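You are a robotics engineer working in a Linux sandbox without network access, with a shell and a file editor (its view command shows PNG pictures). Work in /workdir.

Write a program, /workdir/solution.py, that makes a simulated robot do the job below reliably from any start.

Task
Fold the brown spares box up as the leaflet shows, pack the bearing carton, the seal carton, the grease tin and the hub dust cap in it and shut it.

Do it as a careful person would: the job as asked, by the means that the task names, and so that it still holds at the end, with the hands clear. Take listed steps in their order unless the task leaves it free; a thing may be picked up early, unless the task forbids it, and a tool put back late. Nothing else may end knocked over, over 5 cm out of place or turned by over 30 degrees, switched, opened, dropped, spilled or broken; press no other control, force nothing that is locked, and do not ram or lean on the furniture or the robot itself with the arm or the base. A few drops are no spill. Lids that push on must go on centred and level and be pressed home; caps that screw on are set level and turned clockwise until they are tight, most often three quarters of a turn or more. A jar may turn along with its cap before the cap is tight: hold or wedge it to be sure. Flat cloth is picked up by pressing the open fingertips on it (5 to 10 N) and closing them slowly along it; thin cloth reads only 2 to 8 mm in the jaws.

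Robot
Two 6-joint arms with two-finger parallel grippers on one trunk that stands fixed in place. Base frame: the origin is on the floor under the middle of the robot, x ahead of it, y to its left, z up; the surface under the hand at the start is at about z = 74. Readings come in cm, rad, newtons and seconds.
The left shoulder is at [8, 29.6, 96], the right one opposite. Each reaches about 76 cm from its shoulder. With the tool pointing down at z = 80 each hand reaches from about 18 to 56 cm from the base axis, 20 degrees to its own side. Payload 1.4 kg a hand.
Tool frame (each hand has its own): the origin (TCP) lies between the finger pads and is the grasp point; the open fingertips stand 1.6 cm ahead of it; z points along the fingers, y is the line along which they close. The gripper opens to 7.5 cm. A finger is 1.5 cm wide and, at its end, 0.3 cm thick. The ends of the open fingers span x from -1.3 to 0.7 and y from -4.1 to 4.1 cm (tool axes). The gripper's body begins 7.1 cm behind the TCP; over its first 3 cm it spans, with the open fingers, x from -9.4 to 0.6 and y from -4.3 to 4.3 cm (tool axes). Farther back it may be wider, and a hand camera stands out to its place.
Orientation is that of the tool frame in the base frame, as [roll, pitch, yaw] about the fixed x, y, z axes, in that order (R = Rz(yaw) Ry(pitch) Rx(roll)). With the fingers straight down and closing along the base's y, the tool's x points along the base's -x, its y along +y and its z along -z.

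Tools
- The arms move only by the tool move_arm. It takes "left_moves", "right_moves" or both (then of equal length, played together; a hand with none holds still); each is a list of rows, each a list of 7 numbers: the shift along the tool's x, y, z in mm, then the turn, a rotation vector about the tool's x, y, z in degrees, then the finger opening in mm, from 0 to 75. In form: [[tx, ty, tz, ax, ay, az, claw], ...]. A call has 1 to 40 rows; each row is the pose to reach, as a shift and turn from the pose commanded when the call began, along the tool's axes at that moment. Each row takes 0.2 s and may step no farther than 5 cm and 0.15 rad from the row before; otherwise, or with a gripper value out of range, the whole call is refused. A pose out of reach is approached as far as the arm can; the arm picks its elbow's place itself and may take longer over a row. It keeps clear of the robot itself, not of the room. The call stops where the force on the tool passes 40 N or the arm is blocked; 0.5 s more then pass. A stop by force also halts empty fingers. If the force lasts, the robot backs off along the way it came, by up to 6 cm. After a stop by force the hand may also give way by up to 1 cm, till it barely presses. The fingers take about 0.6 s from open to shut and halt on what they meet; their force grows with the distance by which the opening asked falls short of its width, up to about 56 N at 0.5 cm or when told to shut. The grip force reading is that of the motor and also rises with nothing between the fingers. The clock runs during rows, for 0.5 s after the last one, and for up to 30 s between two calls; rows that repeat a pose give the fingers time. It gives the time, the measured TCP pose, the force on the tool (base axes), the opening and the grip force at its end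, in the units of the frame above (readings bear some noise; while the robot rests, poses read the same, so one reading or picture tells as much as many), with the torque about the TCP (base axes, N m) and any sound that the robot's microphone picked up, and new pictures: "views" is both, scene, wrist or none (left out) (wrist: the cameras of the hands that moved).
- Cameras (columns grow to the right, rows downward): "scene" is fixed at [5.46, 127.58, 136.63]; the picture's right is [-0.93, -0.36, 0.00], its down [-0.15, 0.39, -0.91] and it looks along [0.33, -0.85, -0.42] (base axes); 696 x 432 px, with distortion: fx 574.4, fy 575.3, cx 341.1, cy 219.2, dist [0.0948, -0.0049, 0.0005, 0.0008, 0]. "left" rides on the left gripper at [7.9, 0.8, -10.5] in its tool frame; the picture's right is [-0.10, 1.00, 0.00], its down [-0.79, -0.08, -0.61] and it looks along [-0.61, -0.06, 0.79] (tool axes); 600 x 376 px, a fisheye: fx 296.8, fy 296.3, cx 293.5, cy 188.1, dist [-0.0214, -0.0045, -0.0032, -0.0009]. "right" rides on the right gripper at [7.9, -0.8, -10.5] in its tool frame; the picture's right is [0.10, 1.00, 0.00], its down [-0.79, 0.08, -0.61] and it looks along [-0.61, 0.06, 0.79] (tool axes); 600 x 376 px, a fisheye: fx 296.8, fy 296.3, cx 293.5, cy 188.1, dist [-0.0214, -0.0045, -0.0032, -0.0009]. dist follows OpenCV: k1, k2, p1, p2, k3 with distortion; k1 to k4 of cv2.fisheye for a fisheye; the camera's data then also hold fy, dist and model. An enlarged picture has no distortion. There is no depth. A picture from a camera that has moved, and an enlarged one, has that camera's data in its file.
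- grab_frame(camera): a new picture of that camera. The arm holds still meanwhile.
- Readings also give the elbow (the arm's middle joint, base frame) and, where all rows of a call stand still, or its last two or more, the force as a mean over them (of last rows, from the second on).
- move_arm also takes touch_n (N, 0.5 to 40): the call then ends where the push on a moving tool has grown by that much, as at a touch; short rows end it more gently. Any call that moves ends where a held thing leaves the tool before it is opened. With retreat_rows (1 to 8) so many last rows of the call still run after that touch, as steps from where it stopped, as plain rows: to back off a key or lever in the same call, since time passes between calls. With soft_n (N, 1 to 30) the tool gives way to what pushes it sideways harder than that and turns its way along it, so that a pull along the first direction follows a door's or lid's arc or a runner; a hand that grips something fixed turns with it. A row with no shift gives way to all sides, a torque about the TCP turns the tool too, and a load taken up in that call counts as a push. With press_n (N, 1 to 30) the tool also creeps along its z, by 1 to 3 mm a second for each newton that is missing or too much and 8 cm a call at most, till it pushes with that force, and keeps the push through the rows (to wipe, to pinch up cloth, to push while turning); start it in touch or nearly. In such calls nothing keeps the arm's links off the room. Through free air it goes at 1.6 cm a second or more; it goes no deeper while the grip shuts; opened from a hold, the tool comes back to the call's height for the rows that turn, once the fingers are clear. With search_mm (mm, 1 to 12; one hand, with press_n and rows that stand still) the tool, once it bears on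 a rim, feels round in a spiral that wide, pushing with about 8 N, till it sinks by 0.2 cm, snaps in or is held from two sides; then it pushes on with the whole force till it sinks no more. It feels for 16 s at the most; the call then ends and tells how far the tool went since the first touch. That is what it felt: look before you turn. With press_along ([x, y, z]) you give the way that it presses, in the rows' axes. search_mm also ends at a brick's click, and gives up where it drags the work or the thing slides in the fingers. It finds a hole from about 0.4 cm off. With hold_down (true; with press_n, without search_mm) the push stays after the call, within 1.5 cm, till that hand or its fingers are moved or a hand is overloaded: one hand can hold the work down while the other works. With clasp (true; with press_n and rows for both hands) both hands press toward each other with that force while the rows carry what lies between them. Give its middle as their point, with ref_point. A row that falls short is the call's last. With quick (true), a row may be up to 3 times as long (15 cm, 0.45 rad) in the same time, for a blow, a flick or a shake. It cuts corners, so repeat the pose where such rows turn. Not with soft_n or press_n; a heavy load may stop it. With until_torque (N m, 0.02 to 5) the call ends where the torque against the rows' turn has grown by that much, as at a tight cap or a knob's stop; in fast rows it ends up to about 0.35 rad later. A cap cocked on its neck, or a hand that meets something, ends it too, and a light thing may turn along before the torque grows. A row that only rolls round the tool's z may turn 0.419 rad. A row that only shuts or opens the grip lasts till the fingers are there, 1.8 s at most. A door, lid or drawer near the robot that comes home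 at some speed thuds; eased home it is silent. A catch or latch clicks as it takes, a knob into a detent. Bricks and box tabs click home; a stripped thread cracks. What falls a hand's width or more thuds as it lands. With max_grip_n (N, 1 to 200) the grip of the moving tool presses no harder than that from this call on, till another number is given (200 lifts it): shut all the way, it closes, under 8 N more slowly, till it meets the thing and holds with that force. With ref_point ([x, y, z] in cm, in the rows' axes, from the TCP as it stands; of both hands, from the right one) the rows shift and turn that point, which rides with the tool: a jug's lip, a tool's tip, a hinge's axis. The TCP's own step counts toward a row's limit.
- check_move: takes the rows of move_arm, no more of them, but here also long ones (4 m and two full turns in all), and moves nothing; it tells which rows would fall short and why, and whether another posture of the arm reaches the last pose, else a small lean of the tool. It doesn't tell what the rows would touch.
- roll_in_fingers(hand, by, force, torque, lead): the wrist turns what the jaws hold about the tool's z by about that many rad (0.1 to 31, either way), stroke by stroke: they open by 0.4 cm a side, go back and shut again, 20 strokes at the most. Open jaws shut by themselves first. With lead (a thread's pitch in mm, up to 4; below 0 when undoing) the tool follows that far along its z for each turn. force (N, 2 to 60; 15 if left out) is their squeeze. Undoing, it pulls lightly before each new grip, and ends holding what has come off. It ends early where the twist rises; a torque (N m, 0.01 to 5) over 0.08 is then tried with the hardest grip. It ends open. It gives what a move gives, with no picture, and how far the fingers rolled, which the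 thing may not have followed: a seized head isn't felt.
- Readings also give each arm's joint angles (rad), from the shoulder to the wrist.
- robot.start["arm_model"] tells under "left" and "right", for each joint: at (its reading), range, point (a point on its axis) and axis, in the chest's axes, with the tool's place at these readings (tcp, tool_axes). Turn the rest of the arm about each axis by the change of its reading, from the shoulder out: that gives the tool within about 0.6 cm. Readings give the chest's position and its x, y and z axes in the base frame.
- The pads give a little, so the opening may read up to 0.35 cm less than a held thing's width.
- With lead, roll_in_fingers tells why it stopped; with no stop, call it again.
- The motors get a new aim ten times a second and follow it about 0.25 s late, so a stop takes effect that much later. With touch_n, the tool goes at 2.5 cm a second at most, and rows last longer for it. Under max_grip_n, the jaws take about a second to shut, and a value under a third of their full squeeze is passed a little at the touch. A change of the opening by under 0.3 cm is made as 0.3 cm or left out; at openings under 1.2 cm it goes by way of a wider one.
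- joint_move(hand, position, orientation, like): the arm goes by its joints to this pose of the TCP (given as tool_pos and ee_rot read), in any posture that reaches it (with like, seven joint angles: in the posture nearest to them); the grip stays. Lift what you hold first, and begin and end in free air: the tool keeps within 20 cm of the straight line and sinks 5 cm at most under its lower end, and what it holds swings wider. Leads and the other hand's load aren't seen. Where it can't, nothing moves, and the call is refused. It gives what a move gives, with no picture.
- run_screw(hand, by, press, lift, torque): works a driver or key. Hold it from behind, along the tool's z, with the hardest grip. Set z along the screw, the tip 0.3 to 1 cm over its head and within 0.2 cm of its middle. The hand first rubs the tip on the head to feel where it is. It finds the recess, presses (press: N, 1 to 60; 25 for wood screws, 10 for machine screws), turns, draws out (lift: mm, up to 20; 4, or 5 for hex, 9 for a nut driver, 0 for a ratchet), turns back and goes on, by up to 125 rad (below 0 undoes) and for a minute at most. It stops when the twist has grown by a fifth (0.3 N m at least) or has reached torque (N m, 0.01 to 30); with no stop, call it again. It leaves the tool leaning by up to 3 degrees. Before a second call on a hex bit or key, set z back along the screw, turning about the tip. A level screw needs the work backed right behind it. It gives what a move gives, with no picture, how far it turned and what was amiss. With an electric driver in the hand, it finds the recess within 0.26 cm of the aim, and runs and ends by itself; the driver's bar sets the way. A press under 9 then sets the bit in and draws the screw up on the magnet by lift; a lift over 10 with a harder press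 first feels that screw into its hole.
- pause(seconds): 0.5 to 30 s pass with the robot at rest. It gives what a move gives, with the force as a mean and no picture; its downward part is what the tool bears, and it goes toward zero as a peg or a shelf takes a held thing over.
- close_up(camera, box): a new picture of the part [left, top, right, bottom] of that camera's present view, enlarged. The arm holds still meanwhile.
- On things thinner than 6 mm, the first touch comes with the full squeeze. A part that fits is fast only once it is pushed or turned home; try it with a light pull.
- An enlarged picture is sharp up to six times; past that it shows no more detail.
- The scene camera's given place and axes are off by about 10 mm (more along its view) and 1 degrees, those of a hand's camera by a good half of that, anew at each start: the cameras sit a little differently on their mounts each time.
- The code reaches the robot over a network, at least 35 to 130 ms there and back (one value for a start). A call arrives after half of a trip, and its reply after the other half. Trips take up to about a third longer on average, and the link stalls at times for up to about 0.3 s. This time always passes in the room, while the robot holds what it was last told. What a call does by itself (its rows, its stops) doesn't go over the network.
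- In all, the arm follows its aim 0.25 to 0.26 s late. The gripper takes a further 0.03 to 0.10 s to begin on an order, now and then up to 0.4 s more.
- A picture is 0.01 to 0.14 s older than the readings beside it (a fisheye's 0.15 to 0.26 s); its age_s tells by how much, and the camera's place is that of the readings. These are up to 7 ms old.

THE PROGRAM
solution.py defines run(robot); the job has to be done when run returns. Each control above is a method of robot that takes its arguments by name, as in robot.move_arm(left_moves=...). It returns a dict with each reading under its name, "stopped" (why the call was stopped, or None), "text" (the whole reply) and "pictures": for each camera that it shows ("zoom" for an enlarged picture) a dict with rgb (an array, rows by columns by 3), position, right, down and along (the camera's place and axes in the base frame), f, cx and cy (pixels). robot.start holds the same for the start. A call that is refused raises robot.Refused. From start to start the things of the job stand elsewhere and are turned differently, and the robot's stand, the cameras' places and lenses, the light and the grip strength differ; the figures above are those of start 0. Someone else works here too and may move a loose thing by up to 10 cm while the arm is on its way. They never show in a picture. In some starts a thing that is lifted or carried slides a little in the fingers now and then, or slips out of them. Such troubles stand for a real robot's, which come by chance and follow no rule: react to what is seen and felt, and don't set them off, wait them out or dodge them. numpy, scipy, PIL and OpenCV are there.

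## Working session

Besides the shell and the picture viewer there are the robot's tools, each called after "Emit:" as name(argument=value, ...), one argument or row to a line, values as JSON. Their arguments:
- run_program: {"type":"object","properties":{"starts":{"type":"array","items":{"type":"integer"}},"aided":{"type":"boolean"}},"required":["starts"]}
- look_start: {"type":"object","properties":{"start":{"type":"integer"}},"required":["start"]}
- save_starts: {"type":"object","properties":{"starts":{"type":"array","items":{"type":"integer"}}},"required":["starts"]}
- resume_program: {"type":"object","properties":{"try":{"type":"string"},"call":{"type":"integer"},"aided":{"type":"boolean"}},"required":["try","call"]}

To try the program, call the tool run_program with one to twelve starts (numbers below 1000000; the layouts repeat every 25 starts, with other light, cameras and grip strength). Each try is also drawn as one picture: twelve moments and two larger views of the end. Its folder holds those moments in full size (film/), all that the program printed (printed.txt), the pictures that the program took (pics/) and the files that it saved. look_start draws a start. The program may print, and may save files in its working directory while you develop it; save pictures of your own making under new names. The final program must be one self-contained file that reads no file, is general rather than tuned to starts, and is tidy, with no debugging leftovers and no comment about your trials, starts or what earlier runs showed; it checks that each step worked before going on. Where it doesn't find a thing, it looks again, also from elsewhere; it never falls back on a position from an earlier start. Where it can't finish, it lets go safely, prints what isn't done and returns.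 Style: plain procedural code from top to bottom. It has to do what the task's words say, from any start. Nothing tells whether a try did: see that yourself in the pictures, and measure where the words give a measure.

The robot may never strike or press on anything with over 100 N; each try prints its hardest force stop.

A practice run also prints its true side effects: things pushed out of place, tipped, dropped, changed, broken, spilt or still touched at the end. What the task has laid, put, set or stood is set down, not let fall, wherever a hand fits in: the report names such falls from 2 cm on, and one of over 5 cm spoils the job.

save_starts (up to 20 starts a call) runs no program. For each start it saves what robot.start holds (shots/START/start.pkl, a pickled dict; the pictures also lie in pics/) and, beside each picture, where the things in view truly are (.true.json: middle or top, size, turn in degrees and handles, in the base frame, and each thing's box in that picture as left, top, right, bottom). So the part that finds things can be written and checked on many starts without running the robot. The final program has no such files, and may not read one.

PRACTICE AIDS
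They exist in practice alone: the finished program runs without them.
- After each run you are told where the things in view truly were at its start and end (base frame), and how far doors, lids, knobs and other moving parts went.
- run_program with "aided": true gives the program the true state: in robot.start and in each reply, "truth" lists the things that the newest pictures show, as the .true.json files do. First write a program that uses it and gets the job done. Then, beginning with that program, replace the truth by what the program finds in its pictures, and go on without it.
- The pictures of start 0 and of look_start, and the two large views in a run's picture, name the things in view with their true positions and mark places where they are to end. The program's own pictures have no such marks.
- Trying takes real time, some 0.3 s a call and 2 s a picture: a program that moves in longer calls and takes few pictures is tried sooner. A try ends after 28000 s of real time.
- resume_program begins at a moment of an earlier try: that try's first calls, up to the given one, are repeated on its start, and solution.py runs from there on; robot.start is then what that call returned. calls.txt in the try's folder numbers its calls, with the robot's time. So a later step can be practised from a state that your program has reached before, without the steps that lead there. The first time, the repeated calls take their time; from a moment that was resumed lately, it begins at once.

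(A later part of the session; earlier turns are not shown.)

Emit:
run_program(
  starts=[1],
  aided=true,
)

```text
start 1: the program ran to its end; ended at 1 s after 6 calls; force stops 0; side effects: none; picture: runs/003_start1/film.png
truly, at the start (base frame, cm): brown spares box middle [42.2, -10.9, 74.1], turned 27.0 degrees; bearing carton middle [32.6, 29.3, 75.0], turned 118.0 degrees; brown spares box inside top [42.1, -10.7, 74.3], turned 27.0 degrees; seal carton middle [55.0, 20.8, 74.9], turned -18.0 degrees; grease tin middle [31.3, -33.2, 75.1], turned 98.0 degrees; hub dust cap middle [66.8, -37.1, 75.1], turned -113.0 degrees; brown spares box left lid wing middle [22.5, 5.5, 74.1], turned to 0.0 degrees (shut 90.0, open 0.0); brown spares box left front ear middle [37.3, -26.4, 74.1], turned to -0.0 degrees (shut 90.0, open 0.0); brown spares box left side middle [32.1, -15.9, 74.1], turned to 0.0 degrees (shut 90.0, open 0.0); brown spares box lid middle [31.9, 9.8, 74.1], turned to 0.0 degrees (shut 90.0, open 0.0); brown spares box front wall middle [47.5, -21.5, 74.1], turned to -0.0 degrees (shut 90.0, open 0.0); brown spares box left back ear middle [26.8, -5.4, 74.1], turned to 0.0 degrees (shut 90.0, open 0.0); brown spares box wall top middle [48.8, -24.1, 74.1], turned to -0.0 degrees (shut 90.0, open 0.0); brown spares box back wall middle [36.9, -0.3, 74.1], turned to -0.0 degrees (shut 90.0, open 0.0); brown spares box inner wall middle [50.1, -26.8, 74.1], turned to -0.0 degrees (shut 90.0, open 0.0); brown spares box lid flap middle [27.0, 19.5, 74.1], turned to 0.0 degrees (shut 90.0, open 0.0)
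truly, at the end (base frame, cm): brown spares box middle [42.2, -10.9, 74.1], turned 27.0 degrees; bearing carton middle [32.6, 29.3, 75.0], turned 118.0 degrees; brown spares box inside top [42.1, -10.7, 74.3], turned 27.0 degrees; seal carton middle [55.0, 20.8, 74.9], turned -18.0 degrees; grease tin middle [31.3, -33.2, 75.1], turned 98.0 degrees; hub dust cap middle [66.8, -37.1, 75.1], turned -113.0 degrees; brown spares box left lid wing middle [22.5, 5.5, 74.1], turned to 0.0 degrees (shut 90.0, open 0.0); brown spares box left front ear middle [37.3, -26.4, 74.1], turned to -0.0 degrees (shut 90.0, open 0.0); brown spares box left side middle [32.1, -15.9, 74.1], turned to 0.0 degrees (shut 90.0, open 0.0); brown spares box lid middle [31.9, 9.8, 74.1], turned to 0.0 degrees (shut 90.0, open 0.0); brown spares box front wall middle [47.5, -21.5, 74.1], turned to -0.0 degrees (shut 90.0, open 0.0); brown spares box left back ear middle [26.8, -5.4, 74.1], turned to 0.0 degrees (shut 90.0, open 0.0); brown spares box wall top middle [48.8, -24.1, 74.1], turned to -0.0 degrees (shut 90.0, open 0.0); brown spares box back wall middle [36.9, -0.3, 74.1], turned to -0.0 degrees (shut 90.0, open 0.0); brown spares box inner wall middle [50.1, -26.8, 74.1], turned to -0.0 degrees (shut 90.0, open 0.0); brown spares box lid flap middle [27.0, 19.5, 74.1], turned to 0.0 degrees (shut 90.0, open 0.0)
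truly, parts that move: brown spares box left lid wing turns from 90 (shut) to 0 (open) degrees: 0 at the start, 0 to 0 on the way, 0 at the end; brown spares box left front ear turns from 90 (shut) to 0 (open) degrees: -0 at the start, -0 to -0 on the way, -0 at the end; brown spares box left side turns from 90 (shut) to 0 (open) degrees: 0 at the start, 0 to 0 on the way, 0 at the end; brown spares box lid turns from 90 (shut) to 0 (open) degrees: 0 at the start, 0 to 0 on the way, 0 at the end; brown spares box front wall turns from 90 (shut) to 0 (open) degrees: -0 at the start, -0 to -0 on the way, -0 at the end; brown spares box left back ear turns from 90 (shut) to 0 (open) degrees: 0 at the start, 0 to 0 on the way, 0 at the end; brown spares box wall top turns from 90 (shut) to 0 (open) degrees: -0 at the start, -0 to -0 on the way, -0 at the end; brown spares box back wall turns from 90 (shut) to 0 (open) degrees: -0 at the start, -0 to -0 on the way, -0 at the end
2.08 times; it has an f, cx and cy of its own
(434, 696, 3) {'position': array([ 19.2 , -90.31, 111.21]), 'right': array([ 0.9345, -0.3559,  0.    ]), 'down': array([-0.1047, -0.275 , -0.9557]), 'along': array([ 0.3401,  0.8932, -0.2942]), 'f': 3856.7, 'cx': -311.7, 'cy': 795.3, 'age_s': 0.046}
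(434, 696, 3) {'position': array([ 19.2 , -90.31, 111.21]), 'right': array([ 0.9345, -0.3559,  0.    ]), 'down': array([-0.1047, -0.275 , -0.9557]), 'along': array([ 0.3401,  0.8932, -0.2942]), 'f': 3582.2, 'cx': -782.7, 'cy': 735.7, 'age_s': 0.046}
(434, 696, 3) {'position': array([ 19.2 , -90.31, 111.21]), 'right': array([ 0.9345, -0.3559,  0.    ]), 'down': array([-0.1047, -0.275 , -0.9557]), 'along': array([ 0.3401,  0.8932, -0.2942]), 'f': 3851.9, 'cx': -195.4, 'cy': 529.0, 'age_s': 0.045}
(434, 696, 3) {'position': array([ 19.2 , -90.31, 111.21]), 'right': array([ 0.9345, -0.3559,  0.    ]), 'down': array([-0.1047, -0.275 , -0.9557]), 'along': array([ 0.3401,  0.8932, -0.2942]), 'f': 3586.2, 'cx': -664.3, 'cy': 398.2, 'age_s': 0.022}
(434, 696, 3) {'position': array([ 19.2 , -90.31, 111.21]), 'right': array([ 0.9345, -0.3559,  0.    ]), 'down': array([-0.1047, -0.275 , -0.9557]), 'along': array([ 0.3401,  0.8932, -0.2942]), 'f': 2502.0, 'cx': -79.0, 'cy': 170.1, 'age_s': 0.031}
```

```bash
cd /workdir && ls -R runs | head -50; cat runs/003_start1/calls.txt; python3 -c "
from PIL import Image
import glob
f=sorted(glob.glob('/workdir/runs/003_start1/pics/*zoom*.png'))
print(f)
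im=Image.new('RGB',(696*2,434*3))
for i in range(6): im.paste(Image.open(f[i]),(696*(i%2),434*(i//2)))
im.save('/tmp/a.png')
"
```

```text
runs:
003_start1

runs/003_start1:
calls.txt
film
film.png
pics
printed.txt
solution.py

runs/003_start1/film:
00_0s.png
01_0s.png
02_0s.png
03_0s.png
04_0s.png
05_0s.png
06_1s.png
07_1s.png
08_1s.png
09_1s.png
10_1s.png
11_1s.png

runs/003_start1/pics:
000_left.json
000_left.png
000_right.json
000_right.png
000_scene.json
000_scene.png
001_zoom.json
001_zoom.png
002_zoom.json
002_zoom.png
003_zoom.json
003_zoom.png
004_zoom.json
004_zoom.png
005_zoom.json
005_zoom.png
006_zoom.json
006_zoom.png
1 0.1 s close_up
2 0.2 s close_up
3 0.3 s close_up
4 0.4 s close_up
5 0.5 s close_up
6 0.6 s close_up
['/workdir/runs/003_start1/pics/001_zoom.png', '/workdir/runs/003_start1/pics/002_zoom.png', '/workdir/runs/003_start1/pics/003_zoom.png', '/workdir/runs/003_start1/pics/004_zoom.png', '/workdir/runs/003_start1/pics/005_zoom.png', '/workdir/runs/003_start1/pics/006_zoom.png']
```

View /tmp/a.png

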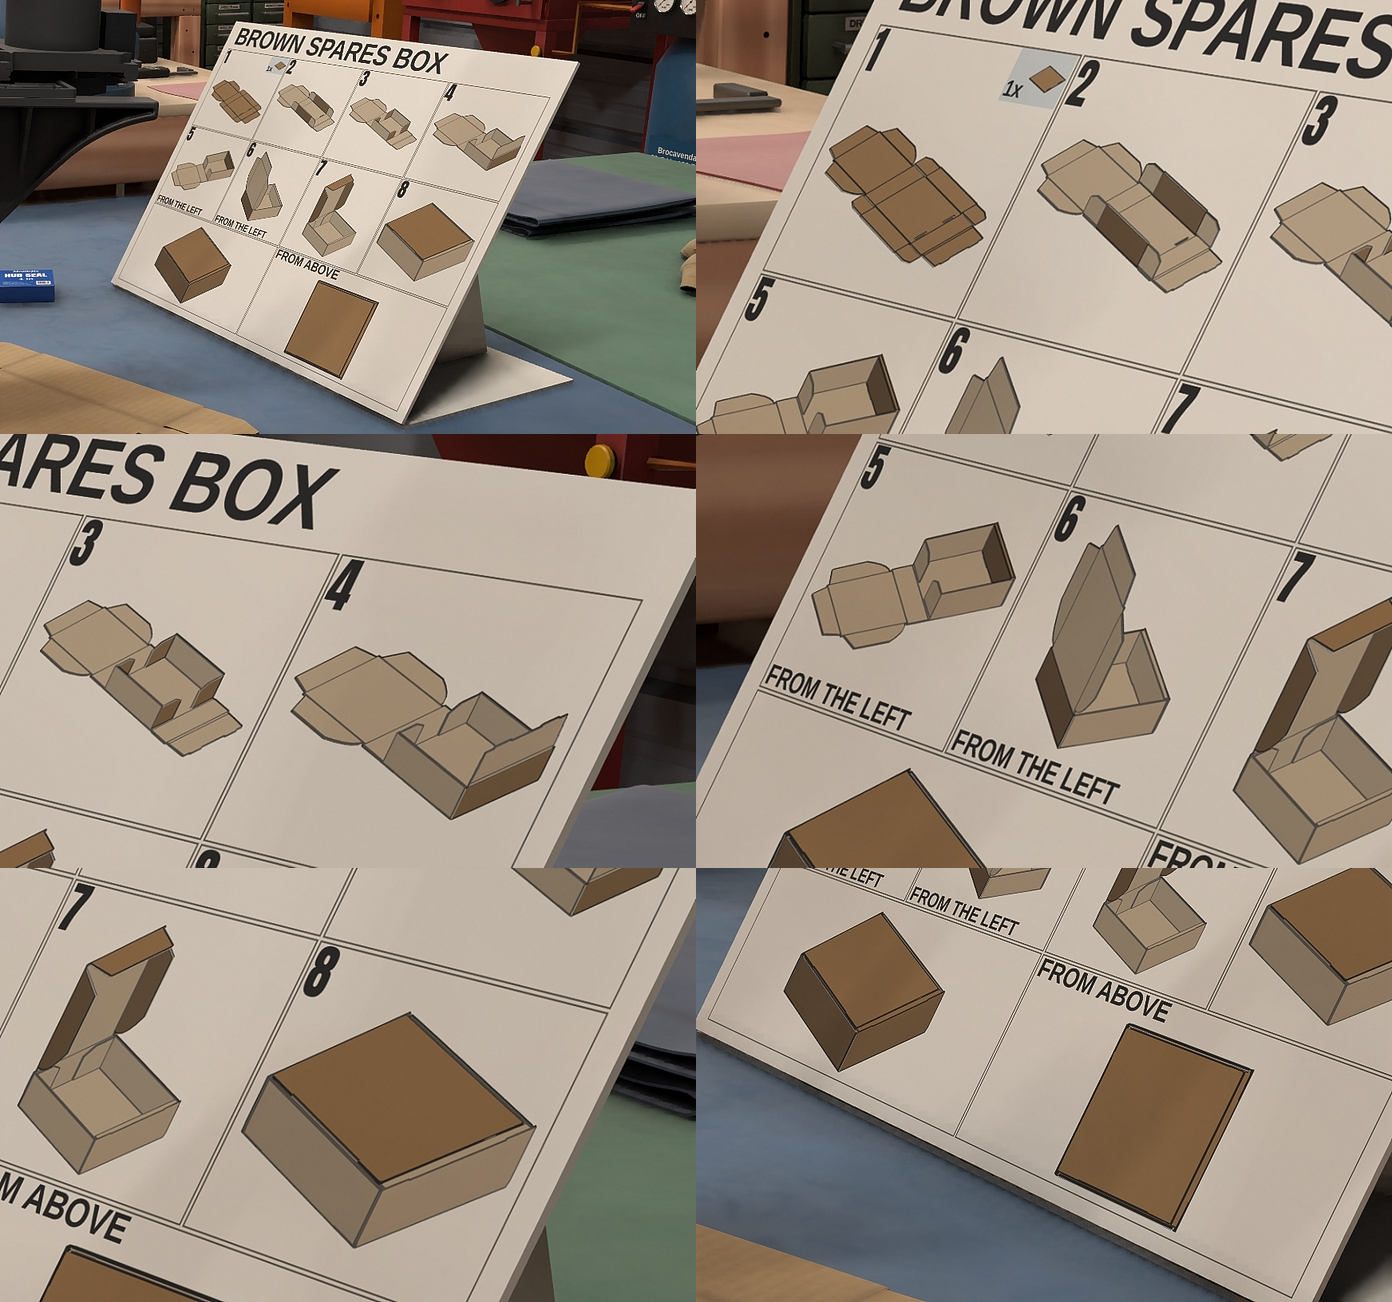

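```bash
cd /workdir && python3 -c "
import json,pickle
import numpy as np
from collections import defaultdict
D=defaultdict(lambda:defaultdict(list))
for s in range(25):
  seen={}
  for c in ('scene','left','right'):
    for t in json.load(open(f'shots/{s}/pics/000_{c}.true.json'))['things']:
        seen[t['name']]=t
  b=seen['brown spares box']
  a=np.radians(b['yaw']); R=np.array([[np.cos(a),-np.sin(a),0],[np.sin(a),np.cos(a),0],[0,0,1]])
  for n,t in seen.items():
    if 'brown' in n:
      for k in ('centre','pivot','top'):
        if k in t: D[n][k].append(R.T@(np.array(t[k])-b['centre']))
      if 'handles' in t: D[n]['handle'].append(R.T@(np.array(t['handles'][0])-b['centre']))
      if 'axis' in t: D[n]['axis'].append(R.T@(np.array(t['axis'])))
for n in sorted(D):
  print(n[17:],len(list(D[n].values())[0]),{k:np.round(np.mean(v,0),2).tolist() for k,v in D[n].items()})
"
python3 -c "
from PIL import Image
im=Image.new('RGB',(600*3,376*2))
for i,(s,c) in enumerate([(0,'left'),(1,'left'),(1,'right'),(3,'left'),(3,'right'),(6,'left')]): im.paste(Image.open(f'/workdir/shots/{s}/pics/000_{c}.png'),(600*(i%3),376*(i//3)))
im.save('/tmp/a.png')
"
```

```text
 25 {'centre': [0.0, 0.0, 0.0]}
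back wall 24 {'centre': [0.01, 11.82, 0.0], 'pivot': [0.0, 9.16, 0.0], 'axis': [1.0, 0.0, 0.0]}
front wall 20 {'centre': [0.02, -11.82, 0.0], 'pivot': [0.01, -9.16, 0.0], 'axis': [-1.0, -0.0, 0.0]}
inner wall 20 {'centre': [0.02, -17.75, 0.0], 'pivot': [0.01, -15.13, 0.0], 'handle': [0.02, -19.56, 0.0], 'axis': [-1.0, -0.0, 0.0]}
inside 25 {'top': [0.01, 0.17, 0.2]}
left back ear 8 {'centre': [-11.28, 11.77, 0.0], 'pivot': [-11.36, 8.82, 0.0], 'handle': [-10.21, 14.02, 0.0], 'axis': [1.0, -0.0, 0.0]}
left front ear 11 {'centre': [-11.3, -11.73, 0.0], 'pivot': [-11.38, -8.81, 0.0], 'handle': [-10.25, -14.0, 0.0], 'axis': [-1.0, 0.0, 0.0]}
left lid wing 10 {'centre': [-10.26, 23.49, 0.0], 'pivot': [-8.18, 23.14, 0.0], 'handle': [-11.86, 24.72, 0.0], 'axis': [0.0, 1.0, 0.0]}
left side 12 {'centre': [-11.3, 0.01, 0.0], 'pivot': [-8.63, -0.0, 0.0], 'axis': [-0.0, 1.0, 0.0]}
lid 20 {'centre': [-0.01, 23.11, 0.0], 'pivot': [-0.01, 14.46, 0.0], 'axis': [1.0, 0.0, 0.0]}
lid flap 18 {'centre': [-0.01, 33.97, 0.0], 'pivot': [0.0, 31.75, 0.0], 'handle': [-0.02, 35.47, 0.0], 'axis': [1.0, 0.0, 0.0]}
right back ear 22 {'centre': [11.28, 11.78, 0.0], 'pivot': [11.37, 8.83, 0.0], 'handle': [10.86, 14.04, 0.0], 'axis': [1.0, 0.0, 0.0]}
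right front ear 19 {'centre': [11.32, -11.74, 0.0], 'pivot': [11.39, -8.8, 0.0], 'handle': [10.91, -14.0, 0.0], 'axis': [-1.0, -0.0, 0.0]}
right lid wing 19 {'centre': [10.26, 23.5, 0.0], 'pivot': [8.17, 23.15, 0.0], 'handle': [11.86, 24.73, 0.0], 'axis': [0.0, -1.0, 0.0]}
right side 23 {'centre': [11.32, 0.02, 0.0], 'pivot': [8.66, 0.01, 0.0], 'axis': [0.0, -1.0, 0.0]}
wall top 21 {'centre': [0.0, -14.81, 0.0], 'pivot': [0.01, -14.47, 0.0], 'axis': [-1.0, -0.0, 0.0]}
```

View /tmp/a.png

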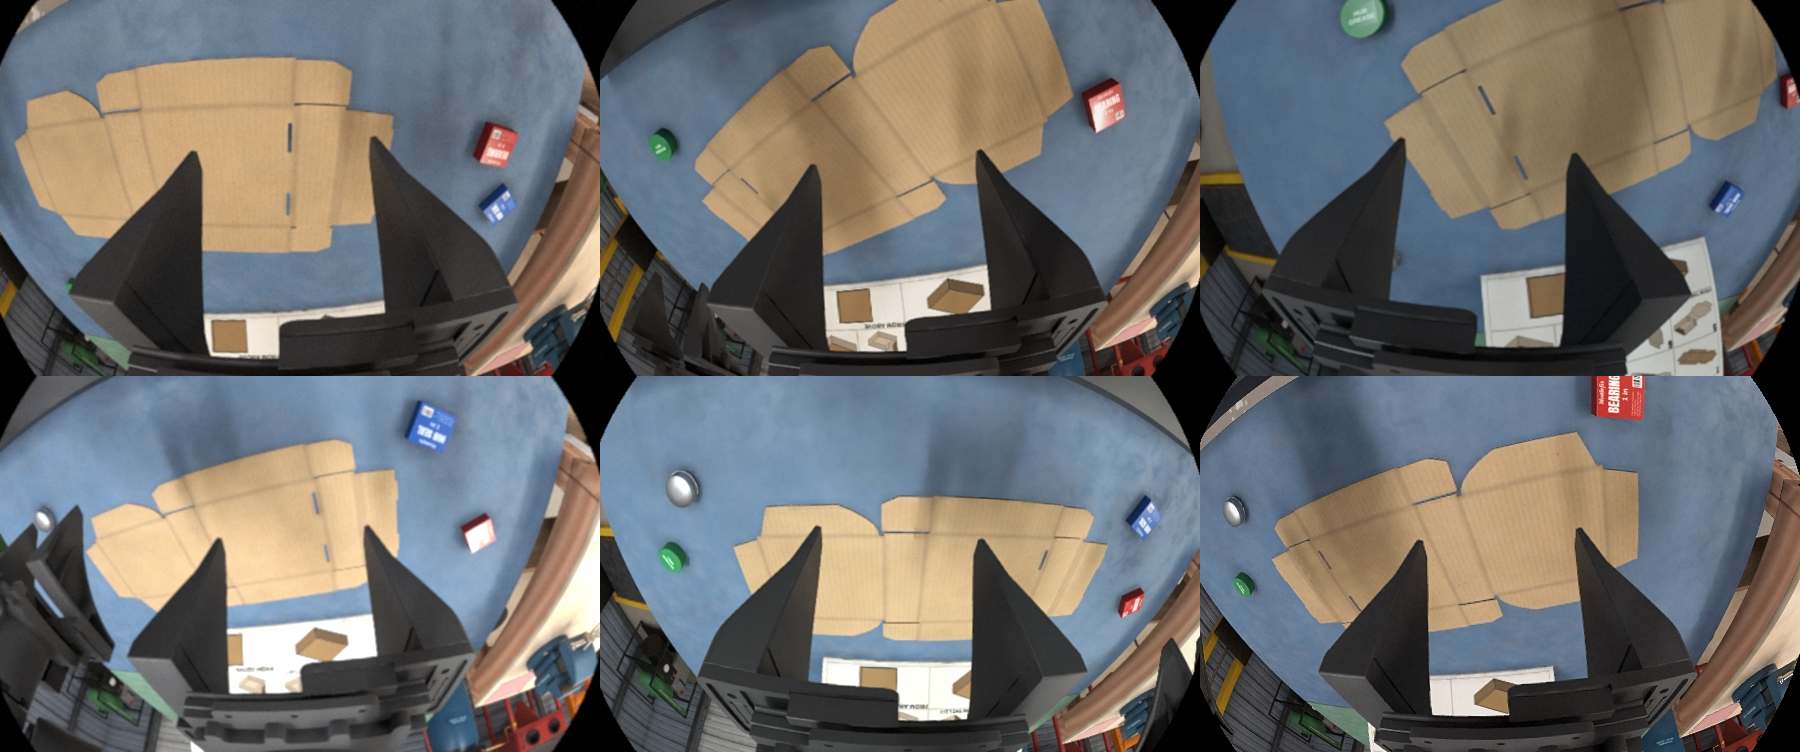

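View /workdir/runs/003_start1/film.png

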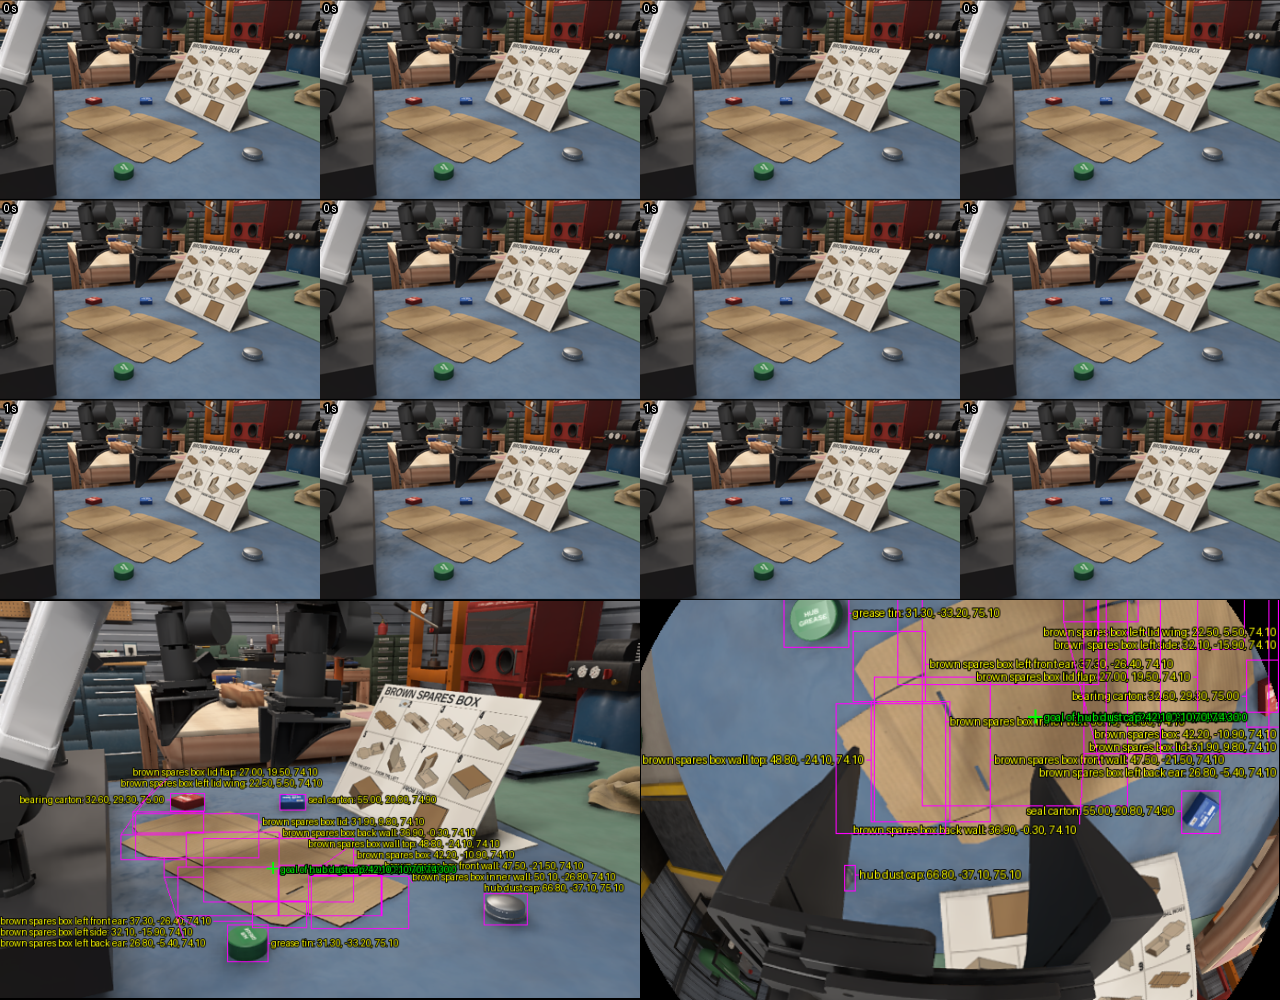

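```bash
mkdir -p /workdir/dev && cd /workdir
cat > dev/kin.py <<'E'
import numpy as np
from scipy.spatial.transform import Rotation as Rot
def rv(v): return Rot.from_rotvec(v).as_matrix()
def fk(model, q, chest=np.array([0,0,96.]), frames=False):
    R=np.eye(3); t=np.zeros(3); fr=[]
    for i in range(7):
        a=np.array(model['axis'][i]); p=np.array(model['point'][i])
        if i==2: continue
        a=a/np.linalg.norm(a)
        fr.append((R@p+t+chest,R@a))
        Ri=rv(a*(q[i]-model['at'][i]))
        t=t+R@(p-Ri@p); R=R@Ri
    pos=R@np.array(model['tcp'])+t+chest
    Rt=R@np.array(model['tool_axes']).T
    return (pos,Rt,fr) if frames else (pos,Rt)
E
python3 -c "
import pickle,sys
sys.path.insert(0,'dev')
from kin import *
np.set_printoptions(precision=3,suppress=True)
for s in (0,1,5):
  st=pickle.load(open(f'shots/{s}/start.pkl','rb'))
  for h in ('left','right'):
    m=st['arm_model'][h]
    p,R,fr=fk(m,[0,0,0,np.pi/2,np.pi/2,np.pi/2,0],frames=True)
    print(h,p,R.round(3).tolist())
    if s==0:
      for a in fr: print('   ',a)
"
cat > solution.py <<'E'
import numpy as np, os, pickle
def run(robot):
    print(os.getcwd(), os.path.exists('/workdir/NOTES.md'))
    print([a for a in dir(robot) if not a.startswith('_')])
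    r=robot.move_arm(left_moves=[[0,0,-10*i,0,0,0,75] for i in range(1,6)],views='none')
    print(r['text']); print(r.keys())
    r=robot.pause(seconds=1); print(r['text'])
    r=robot.check_move(left_moves=[[-400,0,0,0,0,0,75]]); print(r)
    r=robot.move_arm(right_moves=[[0,0,30*i,0,0,0,0] for i in range(1,7)],views='none')
    print(r['text'])
    r=robot.move_arm(right_moves=[[0,0,5*i,0,0,0,0] for i in range(1,10)],views='none',touch_n=4)
    print(r['text'])
    r=robot.move_arm(right_moves=[[0,0,0,0,0,0,0] for i in range(1,4)],views='none')
    print(r['text'])
    r=robot.move_arm(right_moves=[[0,0,0,0,0,0,0] for i in range(1,10)],views='none',press_n=10,hold_down=True)
    print(r['text'])
    r=robot.move_arm(right_moves=[[0,0,-30*i,0,0,0,0] for i in range(1,3)],views='wrist')
    print(r['text'])
    r=robot.grab_frame(camera='left'); print(r['text'],r.keys())
    r=robot.close_up(camera='left',box=[150,50,450,238]); print(r['text'],{k:v for k,v in r['pictures']['zoom'].items() if k!='rgb'})
E
```

```text
left [ 28.103  30.001 104.376] [[-1.0, -0.0, 0.0], [-0.0, 1.0, -0.0], [-0.0, -0.0, -1.0]]
    (array([ 6.  , 30.  , 91.91]), array([ 0.,  0., -1.]))
    (array([ 8.004, 29.994, 96.   ]), array([-0.,  1.,  0.]))
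    (array([  8.002,  29.999, 122.396]), array([-0.,  1., -0.]))
    (array([ 32.503,  30.   , 128.401]), array([-0.,  1., -0.]))
    (array([ 36.449,  29.999, 121.006]), array([1., 0., 0.]))
    (array([ 32.498,  30.006, 117.471]), array([-0.,  0.,  1.]))
right [ 28.103 -29.999 104.374] [[-1.0, 0.0, -0.0], [0.0, 1.0, 0.0], [-0.0, 0.0, -1.0]]
    (array([  6.  , -30.  ,  91.91]), array([0., 0., 1.]))
    (array([  7.996, -29.994,  96.   ]), array([-0.,  1.,  0.]))
    (array([  7.998, -30.004, 122.404]), array([-0.,  1.,  0.]))
    (array([ 32.503, -29.994, 128.398]), array([-0.,  1., -0.]))
    (array([ 36.454, -30.003, 121.002]), array([-1.,  0., -0.]))
    (array([ 32.505, -30.   , 117.476]), array([-0.,  0., -1.]))
left [ 28.104  30.    104.366] [[-1.0, 0.0, 0.0], [0.0, 1.0, 0.0], [-0.0, 0.0, -1.0]]
right [ 28.099 -29.995 104.373] [[-1.0, 0.0, 0.0], [0.0, 1.0, 0.0], [0.0, 0.0, -1.0]]
left [ 28.103  29.999 104.376] [[-1.0, 0.0, -0.0], [0.0, 1.0, -0.0], [-0.0, -0.0, -1.0]]
right [ 28.102 -30.003 104.374] [[-1.0, 0.0, 0.0], [0.0, 1.0, 0.0], [-0.0, 0.0, -1.0]]
```

Emit:
run_program(
  starts=[0],
)

```text
start 0: the program ran to its end; ended at 12 s after 10 calls; force stops 0; side effects: none; picture: runs/004_start0/film.png
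truly, at the start (base frame, cm): brown spares box middle [43.2, 15.9, 74.1], turned 174.0 degrees; bearing carton middle [41.0, 52.7, 75.0], turned -101.0 degrees; brown spares box inside top [43.2, 15.7, 74.3], turned 174.0 degrees; seal carton middle [52.1, 57.4, 74.9], turned -134.0 degrees; grease tin middle [68.9, -26.5, 75.1], turned -9.0 degrees; hub dust cap middle [63.0, -16.4, 75.1], turned 166.0 degrees; brown spares box right front ear middle [33.1, 28.7, 74.1], turned to -0.0 degrees (shut 90.0, open 0.0); brown spares box right side middle [31.9, 17.0, 74.1], turned to 0.0 degrees (shut 90.0, open 0.0); brown spares box front wall middle [44.3, 27.6, 74.1], turned to -0.0 degrees (shut 90.0, open 0.0); brown spares box wall top middle [44.6, 30.6, 74.1], turned to -0.0 degrees (shut 90.0, open 0.0); brown spares box inner wall middle [44.9, 33.5, 74.1], turned to -0.0 degrees (shut 90.0, open 0.0); brown spares box right back ear middle [30.8, 5.3, 74.1], turned to 0.0 degrees (shut 90.0, open 0.0); brown spares box lid flap middle [39.8, -17.9, 74.1], turned to 0.0 degrees (shut 90.0, open 0.0); brown spares box back wall middle [42.0, 4.1, 74.1], turned to -0.0 degrees (shut 90.0, open 0.0); brown spares box left front ear middle [55.6, 26.4, 74.1], turned to -0.0 degrees (shut 90.0, open 0.0); brown spares box left side middle [54.4, 14.7, 74.1], turned to 0.0 degrees (shut 90.0, open 0.0)
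truly, at the end (base frame, cm): brown spares box middle [43.2, 15.9, 74.1], turned 174.0 degrees; bearing carton middle [41.0, 52.7, 75.0], turned -101.0 degrees; brown spares box inside top [43.2, 15.7, 74.3], turned 174.0 degrees; seal carton middle [52.1, 57.4, 74.9], turned -134.0 degrees; grease tin middle [68.9, -26.5, 75.1], turned -9.0 degrees; hub dust cap middle [63.0, -16.4, 75.1], turned 166.0 degrees; brown spares box lid flap middle [39.8, -17.9, 74.1], turned to 0.0 degrees (shut 90.0, open 0.0); brown spares box right front ear middle [33.1, 28.7, 74.1], turned to -0.0 degrees (shut 90.0, open 0.0); brown spares box right side middle [31.9, 17.0, 74.1], turned to 0.0 degrees (shut 90.0, open 0.0); brown spares box front wall middle [44.3, 27.6, 74.1], turned to -0.0 degrees (shut 90.0, open 0.0); brown spares box wall top middle [44.6, 30.6, 74.1], turned to -0.0 degrees (shut 90.0, open 0.0); brown spares box inner wall middle [44.9, 33.5, 74.1], turned to -0.0 degrees (shut 90.0, open 0.0); brown spares box right back ear middle [30.8, 5.3, 74.1], turned to 0.0 degrees (shut 90.0, open 0.0); brown spares box right lid wing middle [30.6, -6.5, 74.1], turned to 0.0 degrees (shut 90.0, open 0.0); brown spares box lid middle [40.9, -7.1, 74.1], turned to 0.0 degrees (shut 90.0, open 0.0); brown spares box back wall middle [42.0, 4.1, 74.1], turned to -0.0 degrees (shut 90.0, open 0.0)
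truly, parts that move: brown spares box right front ear turns from 90 (shut) to 0 (open) degrees: -0 at the start, -0 to -0 on the way, -0 at the end; brown spares box right side turns from 90 (shut) to 0 (open) degrees: 0 at the start, 0 to 0 on the way, 0 at the end; brown spares box front wall turns from 90 (shut) to 0 (open) degrees: -0 at the start, -0 to -0 on the way, -0 at the end; brown spares box wall top turns from 90 (shut) to 0 (open) degrees: -0 at the start, -0 to -0 on the way, -0 at the end; brown spares box inner wall turns from 90 (shut) to 0 (open) degrees: -0 at the start, -0 to -0 on the way, -0 at the end; brown spares box right back ear turns from 90 (shut) to 0 (open) degrees: 0 at the start, 0 to 0 on the way, 0 at the end; brown spares box lid flap turns from 90 (shut) to 0 (open) degrees: 0 at the start, 0 to 0 on the way, 0 at the end; brown spares box back wall turns from 90 (shut) to 0 (open) degrees: -0 at the start, -0 to -0 on the way, -0 at the end
09, 122.31]
right_tool_pos: [30.12, -39.51, 75.55]
right_ee_rot: [-3.137, -0.012, 3.128]
right_wrist_force: [0.0, 0.9, 0.7]
right_mean force: [-0.09, 0.49, 1.13]
right_torque: [-0.04, -0.05, 0.01]
right_opening: 0.0
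right_finger_force: 39.6
right_joint angles: [-0.319, 0.496, 0.0, 2.211, 0.443, 1.58, -0.305]
right_elbow: [19.79, -34.59, 119.21]
right joints allow a turn about the tool's z of: [2.443, -1.745]
chest position: [0.0, 0.01, 95.99]
chest axes: [[1.0, 0.0, 0.0], [0.0, 1.0, 0.0], [0.0, 0.0, 1.0]]
time_s: 10.3
left_tool_pos: [30.85, 24.64, 99.58]
left_ee_rot: [-3.141, -0.009, 3.138]
left_wrist_force: [0.9, 1.1, -0.4]
left_mean force: [-0.14, -0.01, -0.21]
left_torque: [0.0, -0.01, 0.01]
left_opening: 7.51
left_finger_force: 0.0
left_joint angles: [0.182, 0.105, 0.0, 1.655, 1.391, 1.569, 0.178]
left_elbow: [10.69, 29.09, 122.31]
right_tool_pos: [30.14, -39.55, 75.41]
right_ee_rot: [-3.134, -0.011, 3.127]
right_wrist_force: [-3.6, 1.2, 14.4]
right_mean force: [-2.88, 1.23, 10.29]
right_still pressing with: 10
right_torque: [0.03, -0.05, 0.04]
right_opening: 0.0
right_finger_force: 40.4
right_joint angles: [-0.319, 0.501, 0.0, 2.213, 0.436, 1.58, -0.307]
right_elbow: [19.9, -34.59, 119.21]
right joints allow a turn about the tool's z of: [2.443, -1.745]
chest position: [-0.01, 0.02, 95.99]
chest axes: [[1.0, 0.0, 0.0001], [0.0, 1.0, -0.0002], [-0.0001, 0.0002, 1.0]]
time_s: 11.3
left_tool_pos: [30.86, 24.64, 99.58]
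left_ee_rot: [-3.141, -0.009, 3.138]
left_wrist_force: [-0.9, -0.1, -0.6]
left_torque: [-0.01, 0.01, 0.02]
left_opening: 7.51
left_finger_force: 0.2
left_joint angles: [0.182, 0.105, 0.0, 1.655, 1.391, 1.569, 0.178]
left_elbow: [10.69, 29.09, 122.31]
right_tool_pos: [30.62, -39.7, 79.42]
right_ee_rot: [-3.131, 0.003, 3.127]
right_wrist_force: [-0.7, 1.6, -1.7]
right_torque: [0.01, -0.05, -0.02]
right_opening: 0.0
right_finger_force: 40.3
right_joint angles: [-0.319, 0.382, 0.0, 2.169, 0.583, 1.58, -0.305]
right_elbow: [17.31, -33.71, 120.49]
right joints allow a turn about the tool's z of: [2.443, -1.745]
chest position: [0.0, 0.01, 95.99]
chest axes: [[1.0, 0.0, 0.0], [0.0, 1.0, 0.0], [0.0, 0.0, 1.0]]
taken dict_keys(['stopped', 'text', 'taken', 'pictures'])
1.65 times; it has an f, cx and cy of its own {'position': array([ 23.01,  25.49, 110.18]), 'right': array([1.024e-01, 9.947e-01, 3.000e-04]), 'down': array([ 0.7916, -0.0816,  0.6056]), 'along': array([ 0.6024, -0.0618, -0.7958]), 'f': 488.4, 'cx': 283.6, 'cy': 393.2, 'age_s': 0.192}
```

```bash
cd /workdir && grep -v "chest\|elbow\|torque\|allow" runs/004_start0/printed.txt | head -85 | cut -c1-700 | awk 'NR<5 || !/^left_(ee|wrist|open|fing|joint|mean)/'
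```

```text
/workdir/runs/004_start0 True
['Refused', 'start']
time_s: 1.6
left_tool_pos: [31.05, 24.59, 99.53]
right_tool_pos: [30.13, -39.37, 94.53]
right_ee_rot: [-3.138, -0.019, 3.129]
right_wrist_force: [0.5, 0.8, -0.1]
right_opening: 7.51
right_finger_force: 0.1
right_joint angles: [-0.314, 0.133, 0.0, 1.826, 1.201, 1.58, -0.302]
time_s: 3.2
left_tool_pos: [30.82, 24.64, 99.58]
right_tool_pos: [30.13, -39.37, 94.53]
right_ee_rot: [-3.138, -0.019, 3.129]
right_wrist_force: [-0.1, 0.1, 0.9]
right_mean force: [-0.13, -0.02, 0.14]
right_opening: 7.51
right_finger_force: 0.0
right_joint angles: [-0.314, 0.133, 0.0, 1.826, 1.201, 1.58, -0.302]
{'stopped': None, 'text': 'left hand would fall short: row 1 (row 1: joint 4 at its end (1 is at the shoulder); short by 29.6 cm and 0.0 rad; no clear posture reaches the last pose from here)', 'left hand would fall short': 'row 1 (row 1: joint 4 at its end (1 is at the shoulder); short by 29.6 cm and 0.0 rad; no clear posture reaches the last pose from here)', 'pictures': {}}
time_s: 5.0
left_tool_pos: [30.82, 24.64, 99.59]
right_tool_pos: [29.59, -39.39, 77.06]
right_ee_rot: [3.14, -0.035, 3.128]
right_wrist_force: [0.3, 0.2, 2.7]
right_opening: 0.0
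right_finger_force: 40.2
right_joint angles: [-0.321, 0.452, 0.0, 2.199, 0.524, 1.58, -0.307]
time_s: 6.8
left_tool_pos: [30.85, 24.64, 99.58]
right_tool_pos: [30.12, -39.51, 75.54]
right_ee_rot: [-3.137, -0.012, 3.128]
right_wrist_force: [0.0, 1.5, 1.8]
right_opening: 0.0
right_finger_force: 39.5
right_joint angles: [-0.319, 0.496, 0.0, 2.211, 0.443, 1.58, -0.305]
stopped in row 6 (right hand): the force on the tool changed by as much as was asked; the commanded pose now lies on the row's line, as far along as the tool got
time_s: 8.0
left_tool_pos: [30.85, 24.64, 99.58]
right_tool_pos: [30.12, -39.51, 75.55]
right_ee_rot: [-3.137, -0.012, 3.128]
right_wrist_force: [0.0, 0.9, 0.7]
right_mean force: [-0.09, 0.49, 1.13]
right_opening: 0.0
right_finger_force: 39.6
right_joint angles: [-0.319, 0.496, 0.0, 2.211, 0.443, 1.58, -0.305]
time_s: 10.3
left_tool_pos: [30.85, 24.64, 99.58]
right_tool_pos: [30.14, -39.55, 75.41]
right_ee_rot: [-3.134, -0.011, 3.127]
right_wrist_force: [-3.6, 1.2, 14.4]
right_mean force: [-2.88, 1.23, 10.29]
```

```bash
cd /workdir && cat > dev/base.py <<'E'
import numpy as np, pickle, cv2
from scipy.spatial.transform import Rotation as Rot

HANDS=('left','right')
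S={}
LOG=[]
def rv(v): return Rot.from_rotvec(v).as_matrix()
def logr(R): return Rot.from_matrix(R).as_rotvec()
def pose(p,R=np.eye(3)):
    T=np.eye(4); T[:3,:3]=R; T[:3,3]=p; return T
def inv(T): return pose(-T[:3,:3].T@T[:3,3],T[:3,:3].T)
def unit(v): v=np.asarray(v,float); return v/np.linalg.norm(v)
def Rz(d): return rv([0,0,np.radians(d)])
def Ry(d): return rv([0,np.radians(d),0])
def Rx(d): return rv([np.radians(d),0,0])
DOWN=np.diag([-1.,1,-1])
LIM=np.array([[-2.583,3.019],[-1.536,2.059],[0.035,3.054],[-1.536,1.536],[0.035,3.107],[-2.059,2.059]])
def ik(h,T):
    s=1 if h=='left' else -1
    x,z=T[:3,0],T[:3,2]
    W=T[:3,3]-16.63*z-4.4*x-np.array([6,30*s,96.])
    a=np.arctan2(W[1],W[0])
    B=Rz(np.degrees(a)).T
    W=B@W; z=B@z; x=B@x
    n=np.hypot(z[0],z[2]); d=np.array([z[0],0,z[2]])/n
    P=W-7.4*d-np.array([2.,0,0])
    r=np.hypot(P[0],P[2]); l1=26.4; l2=np.hypot(24.5,6)
    c=(r*r-l1*l1-l2*l2)/(2*l1*l2)
    if abs(c)>1: return None
    e=np.arccos(c)
    q2=np.arctan2(P[0],P[2])-np.arctan2(l2*np.sin(e),l1+l2*np.cos(e))
    q3=e+np.arctan2(6,24.5)
    q4=np.arctan2(d[0],d[2])%(2*np.pi)-q2-q3
    b=np.arctan2(z[1],n)
    x0=np.array([d[2],0,-d[0]])
    y0=np.cross(z,x0)
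    q6=np.arctan2(x@y0,x@x0)
    return np.array([-s*a,q2,q3,q4,np.pi/2+s*b,-s*q6])
def margin(h,T):
    q=ik(h,T)
    return -1. if q is None else float(min(np.min(q-LIM[:,0]),np.min(LIM[:,1]-q),q[2]-0.45))
def fk(h,q,frames=False):
    s=1 if h=='left' else -1
    J=[((6,30*s,92),(0,0,-s),0),((8,30*s,96),(0,1,0),0),((8,30*s,122.4),(0,1,0),np.pi/2),((32.5,30*s,128.4),(0,1,0),np.pi/2),((32.5,30*s,121),(s,0,0),np.pi/2),((32.5,30*s,117.5),(0,0,s),0)]
    T=np.eye(4); fr=[]
    for (p,a,q0),qi in zip(J,q):
        p=np.array(p,float); a=np.array(a,float)
        fr.append((T[:3,:3]@p+T[:3,3],T[:3,:3]@a))
        R=rv(a*(qi-q0)); T=T@pose(p-R@p,R)
    T=T@pose([28.1,30*s,104.37],DOWN)
    return (T,fr) if frames else T
def read(r,h): return pose(r[h+'_tool_pos'],Rot.from_euler('xyz',r[h+'_ee_rot']).as_matrix())
def joints(r,h): return np.delete(np.array(r[h+'_joint angles']),2)
def begin(robot):
    S.update(robot=robot,r=robot.start,cmd={h:read(robot.start,h) for h in HANDS},grip={h:10*min(7.5,robot.start[h+'_opening']) for h in HANDS},n=0)
def note(kind,r,**k):
    S['n']+=1
    if 'time_s' in r: S['r']=r
    LOG.append(dict(kind=kind,n=S['n'],r=r,last=S['r'] if r is not S['r'] else None,cmd={h:S['cmd'][h].copy() for h in HANDS},**k))
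def blend(A,B,t): return pose(A[:3,3]+t*(B[:3,3]-A[:3,3]),A[:3,:3]@rv(t*logr(A[:3,:3].T@B[:3,:3])))
def move(left=None,right=None,gl=None,gr=None,step=3.,turn=0.13,hold=0,views='none',**kw):
    way={h:([w] if isinstance(w,np.ndarray) else list(w)) for h,w in (('left',left),('right',right)) if w is not None}
    for h,g in (('left',gl),('right',gr)):
        if g is not None:
            S['grip'][h]=g
            way.setdefault(h,[S['cmd'][h]])
    m=max(len(w) for w in way.values())
    rows={h:[] for h in way}; at={h:S['cmd'][h] for h in way}
    for i in range(m):
        to={h:w[min(i,len(w)-1)] for h,w in way.items()}
        n=max(max(np.linalg.norm(to[h][:3,3]-at[h][:3,3])/step,np.linalg.norm(logr(at[h][:3,:3].T@to[h][:3,:3]))/turn) for h in way)
        n=max(1,int(np.ceil(n)))
        for h in way: rows[h]+=[blend(at[h],to[h],(k+1)/n) for k in range(n)]
        at=to
    for h in way: rows[h]+=[rows[h][-1]]*hold
    N=len(rows[h])
    for i in range(0,N,40):
        a={}
        for h in way:
            C=inv(S['cmd'][h]); a[h+'_moves']=[]
            for T in rows[h][i:i+40]:
                D=C@T; a[h+'_moves'].append([float(v) for v in (*(10*D[:3,3]),*np.degrees(logr(D[:3,:3])),S['grip'][h])])
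        r=S['robot'].move_arm(views=views if i+40>=N else 'none',**a,**kw)
        for h in way:
            seg=[S['cmd'][h]]+rows[h][i:i+40]
            S['cmd'][h]=seg[-1]
            if r['stopped']:
                p=read(r,h)[:3,3]
                S['cmd'][h]=min((blend(A,B,t) for A,B in zip(seg,seg[1:]) for t in np.linspace(0,1,11)),key=lambda T:np.linalg.norm(T[:3,3]-p))
        note('move',r,kw=kw)
        if r['stopped']: print('stopped',S['n'],r['stopped']); break
    return r
def pause(s,**k):
    r=S['robot'].pause(seconds=s); note('pause',r); return r
def frame(c):
    r=S['robot'].grab_frame(camera=c); note('frame',r,cam=c); return r
def zoom(c,box):
    r=S['robot'].close_up(camera=c,box=[int(b) for b in box]); note('zoom',r,cam=c); return r
def save(): pickle.dump(dict(start=S['robot'].start,log=LOG),open('log.pkl','wb'))
def truth_box(things):
    t={x['name']:x for x in things}
    P={'':(0,0),' back wall':(0,11.81),' front wall':(0,-11.81),' inner wall':(0,-17.76),' lid':(0,23.11),' lid flap':(0,33.97)}
    b=t['brown spares box']
    A=[];B=[]
    for k,v in P.items():
        if 'brown spares box'+k in t and abs(t['brown spares box'+k].get('now',0))<1 and abs(t['brown spares box'+k]['centre'][2]-74.15)<.2:
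            A.append(complex(*v)); B.append(complex(*t['brown spares box'+k]['centre'][:2]))
    A=np.array(A);B=np.array(B)
    if len(A)<3: return pose([*b['centre'][:2],74],Rz(b['yaw']))
    e=np.sum((B-B.mean())*np.conj(A-A.mean())); e/=abs(e); c=B.mean()-e*A.mean()
    return pose([c.real,c.imag,74],Rz(np.degrees(np.angle(e))))
E
python3 -c "
import sys; sys.path.insert(0,'dev')
from base import *
np.set_printoptions(precision=3,suppress=True)
for s in (0,3):
  st=pickle.load(open(f'shots/{s}/start.pkl','rb'))
  for h in HANDS:
    print(ik(h,read(st,h))-joints(st,h), np.abs(fk(h,joints(st,h))-read(st,h)).max())
for h in HANDS:
  q=np.array([.3,.5,1.7,.6,1.1,.9]); print(ik(h,fk(h,q)))
"
cat > solution.py <<'E'
import sys; sys.path.insert(0,'/workdir/dev')
from base import *
def run(robot):
    begin(robot)
    B=truth_box(robot.start['truth'])
    rng=np.random.default_rng(1)
    home={h:pose([28,40 if h=='left' else -40,100],DOWN) for h in HANDS}
    move(home['left'],home['right'])
    for h in HANDS:
        k=0
        while k<22:
            p=np.array([rng.uniform(26,50),rng.uniform(-15,15),rng.uniform(81,98)])
            a=np.degrees(np.arctan2(p[1]-(30 if h=='left' else -30),p[0]-6))
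            R=Rz(a)@Ry(-rng.uniform(-10,40))@Rx(rng.uniform(-30,30))@Rz(rng.uniform(-100,100))@DOWN
            T=pose(p,R)
            if min(margin(h,blend(S['cmd'][h],T,t)) for t in np.linspace(0.05,1,20))<0.08: continue
            k+=1
            move(**{h:T},hold=3,views='wrist',**({'gl' if h=='left' else 'gr':[75,75,40,0][k%4]}))
        move(**{h:pose(S['cmd'][h][:3,3]*[1,1,0]+[0,0,98],DOWN)})
        move(**{h:home[h]})
    frame('scene')
    save()
E
```

```text
[-0.    -0.001  0.002 -0.002  0.001 -0.001] 0.02848392138631084
[ 0.    -0.001  0.    -0.002 -0.001  0.001] 0.046514742568106726
[ 0.     0.001 -0.002  0.002 -0.    -0.   ] 0.020172242689156406
[ 0.001  0.     0.    -0.001  0.     0.001] 0.016900546593348054
[0.3 0.5 1.7 0.6 1.1 0.9]
[0.3 0.5 1.7 0.6 1.1 0.9]
```

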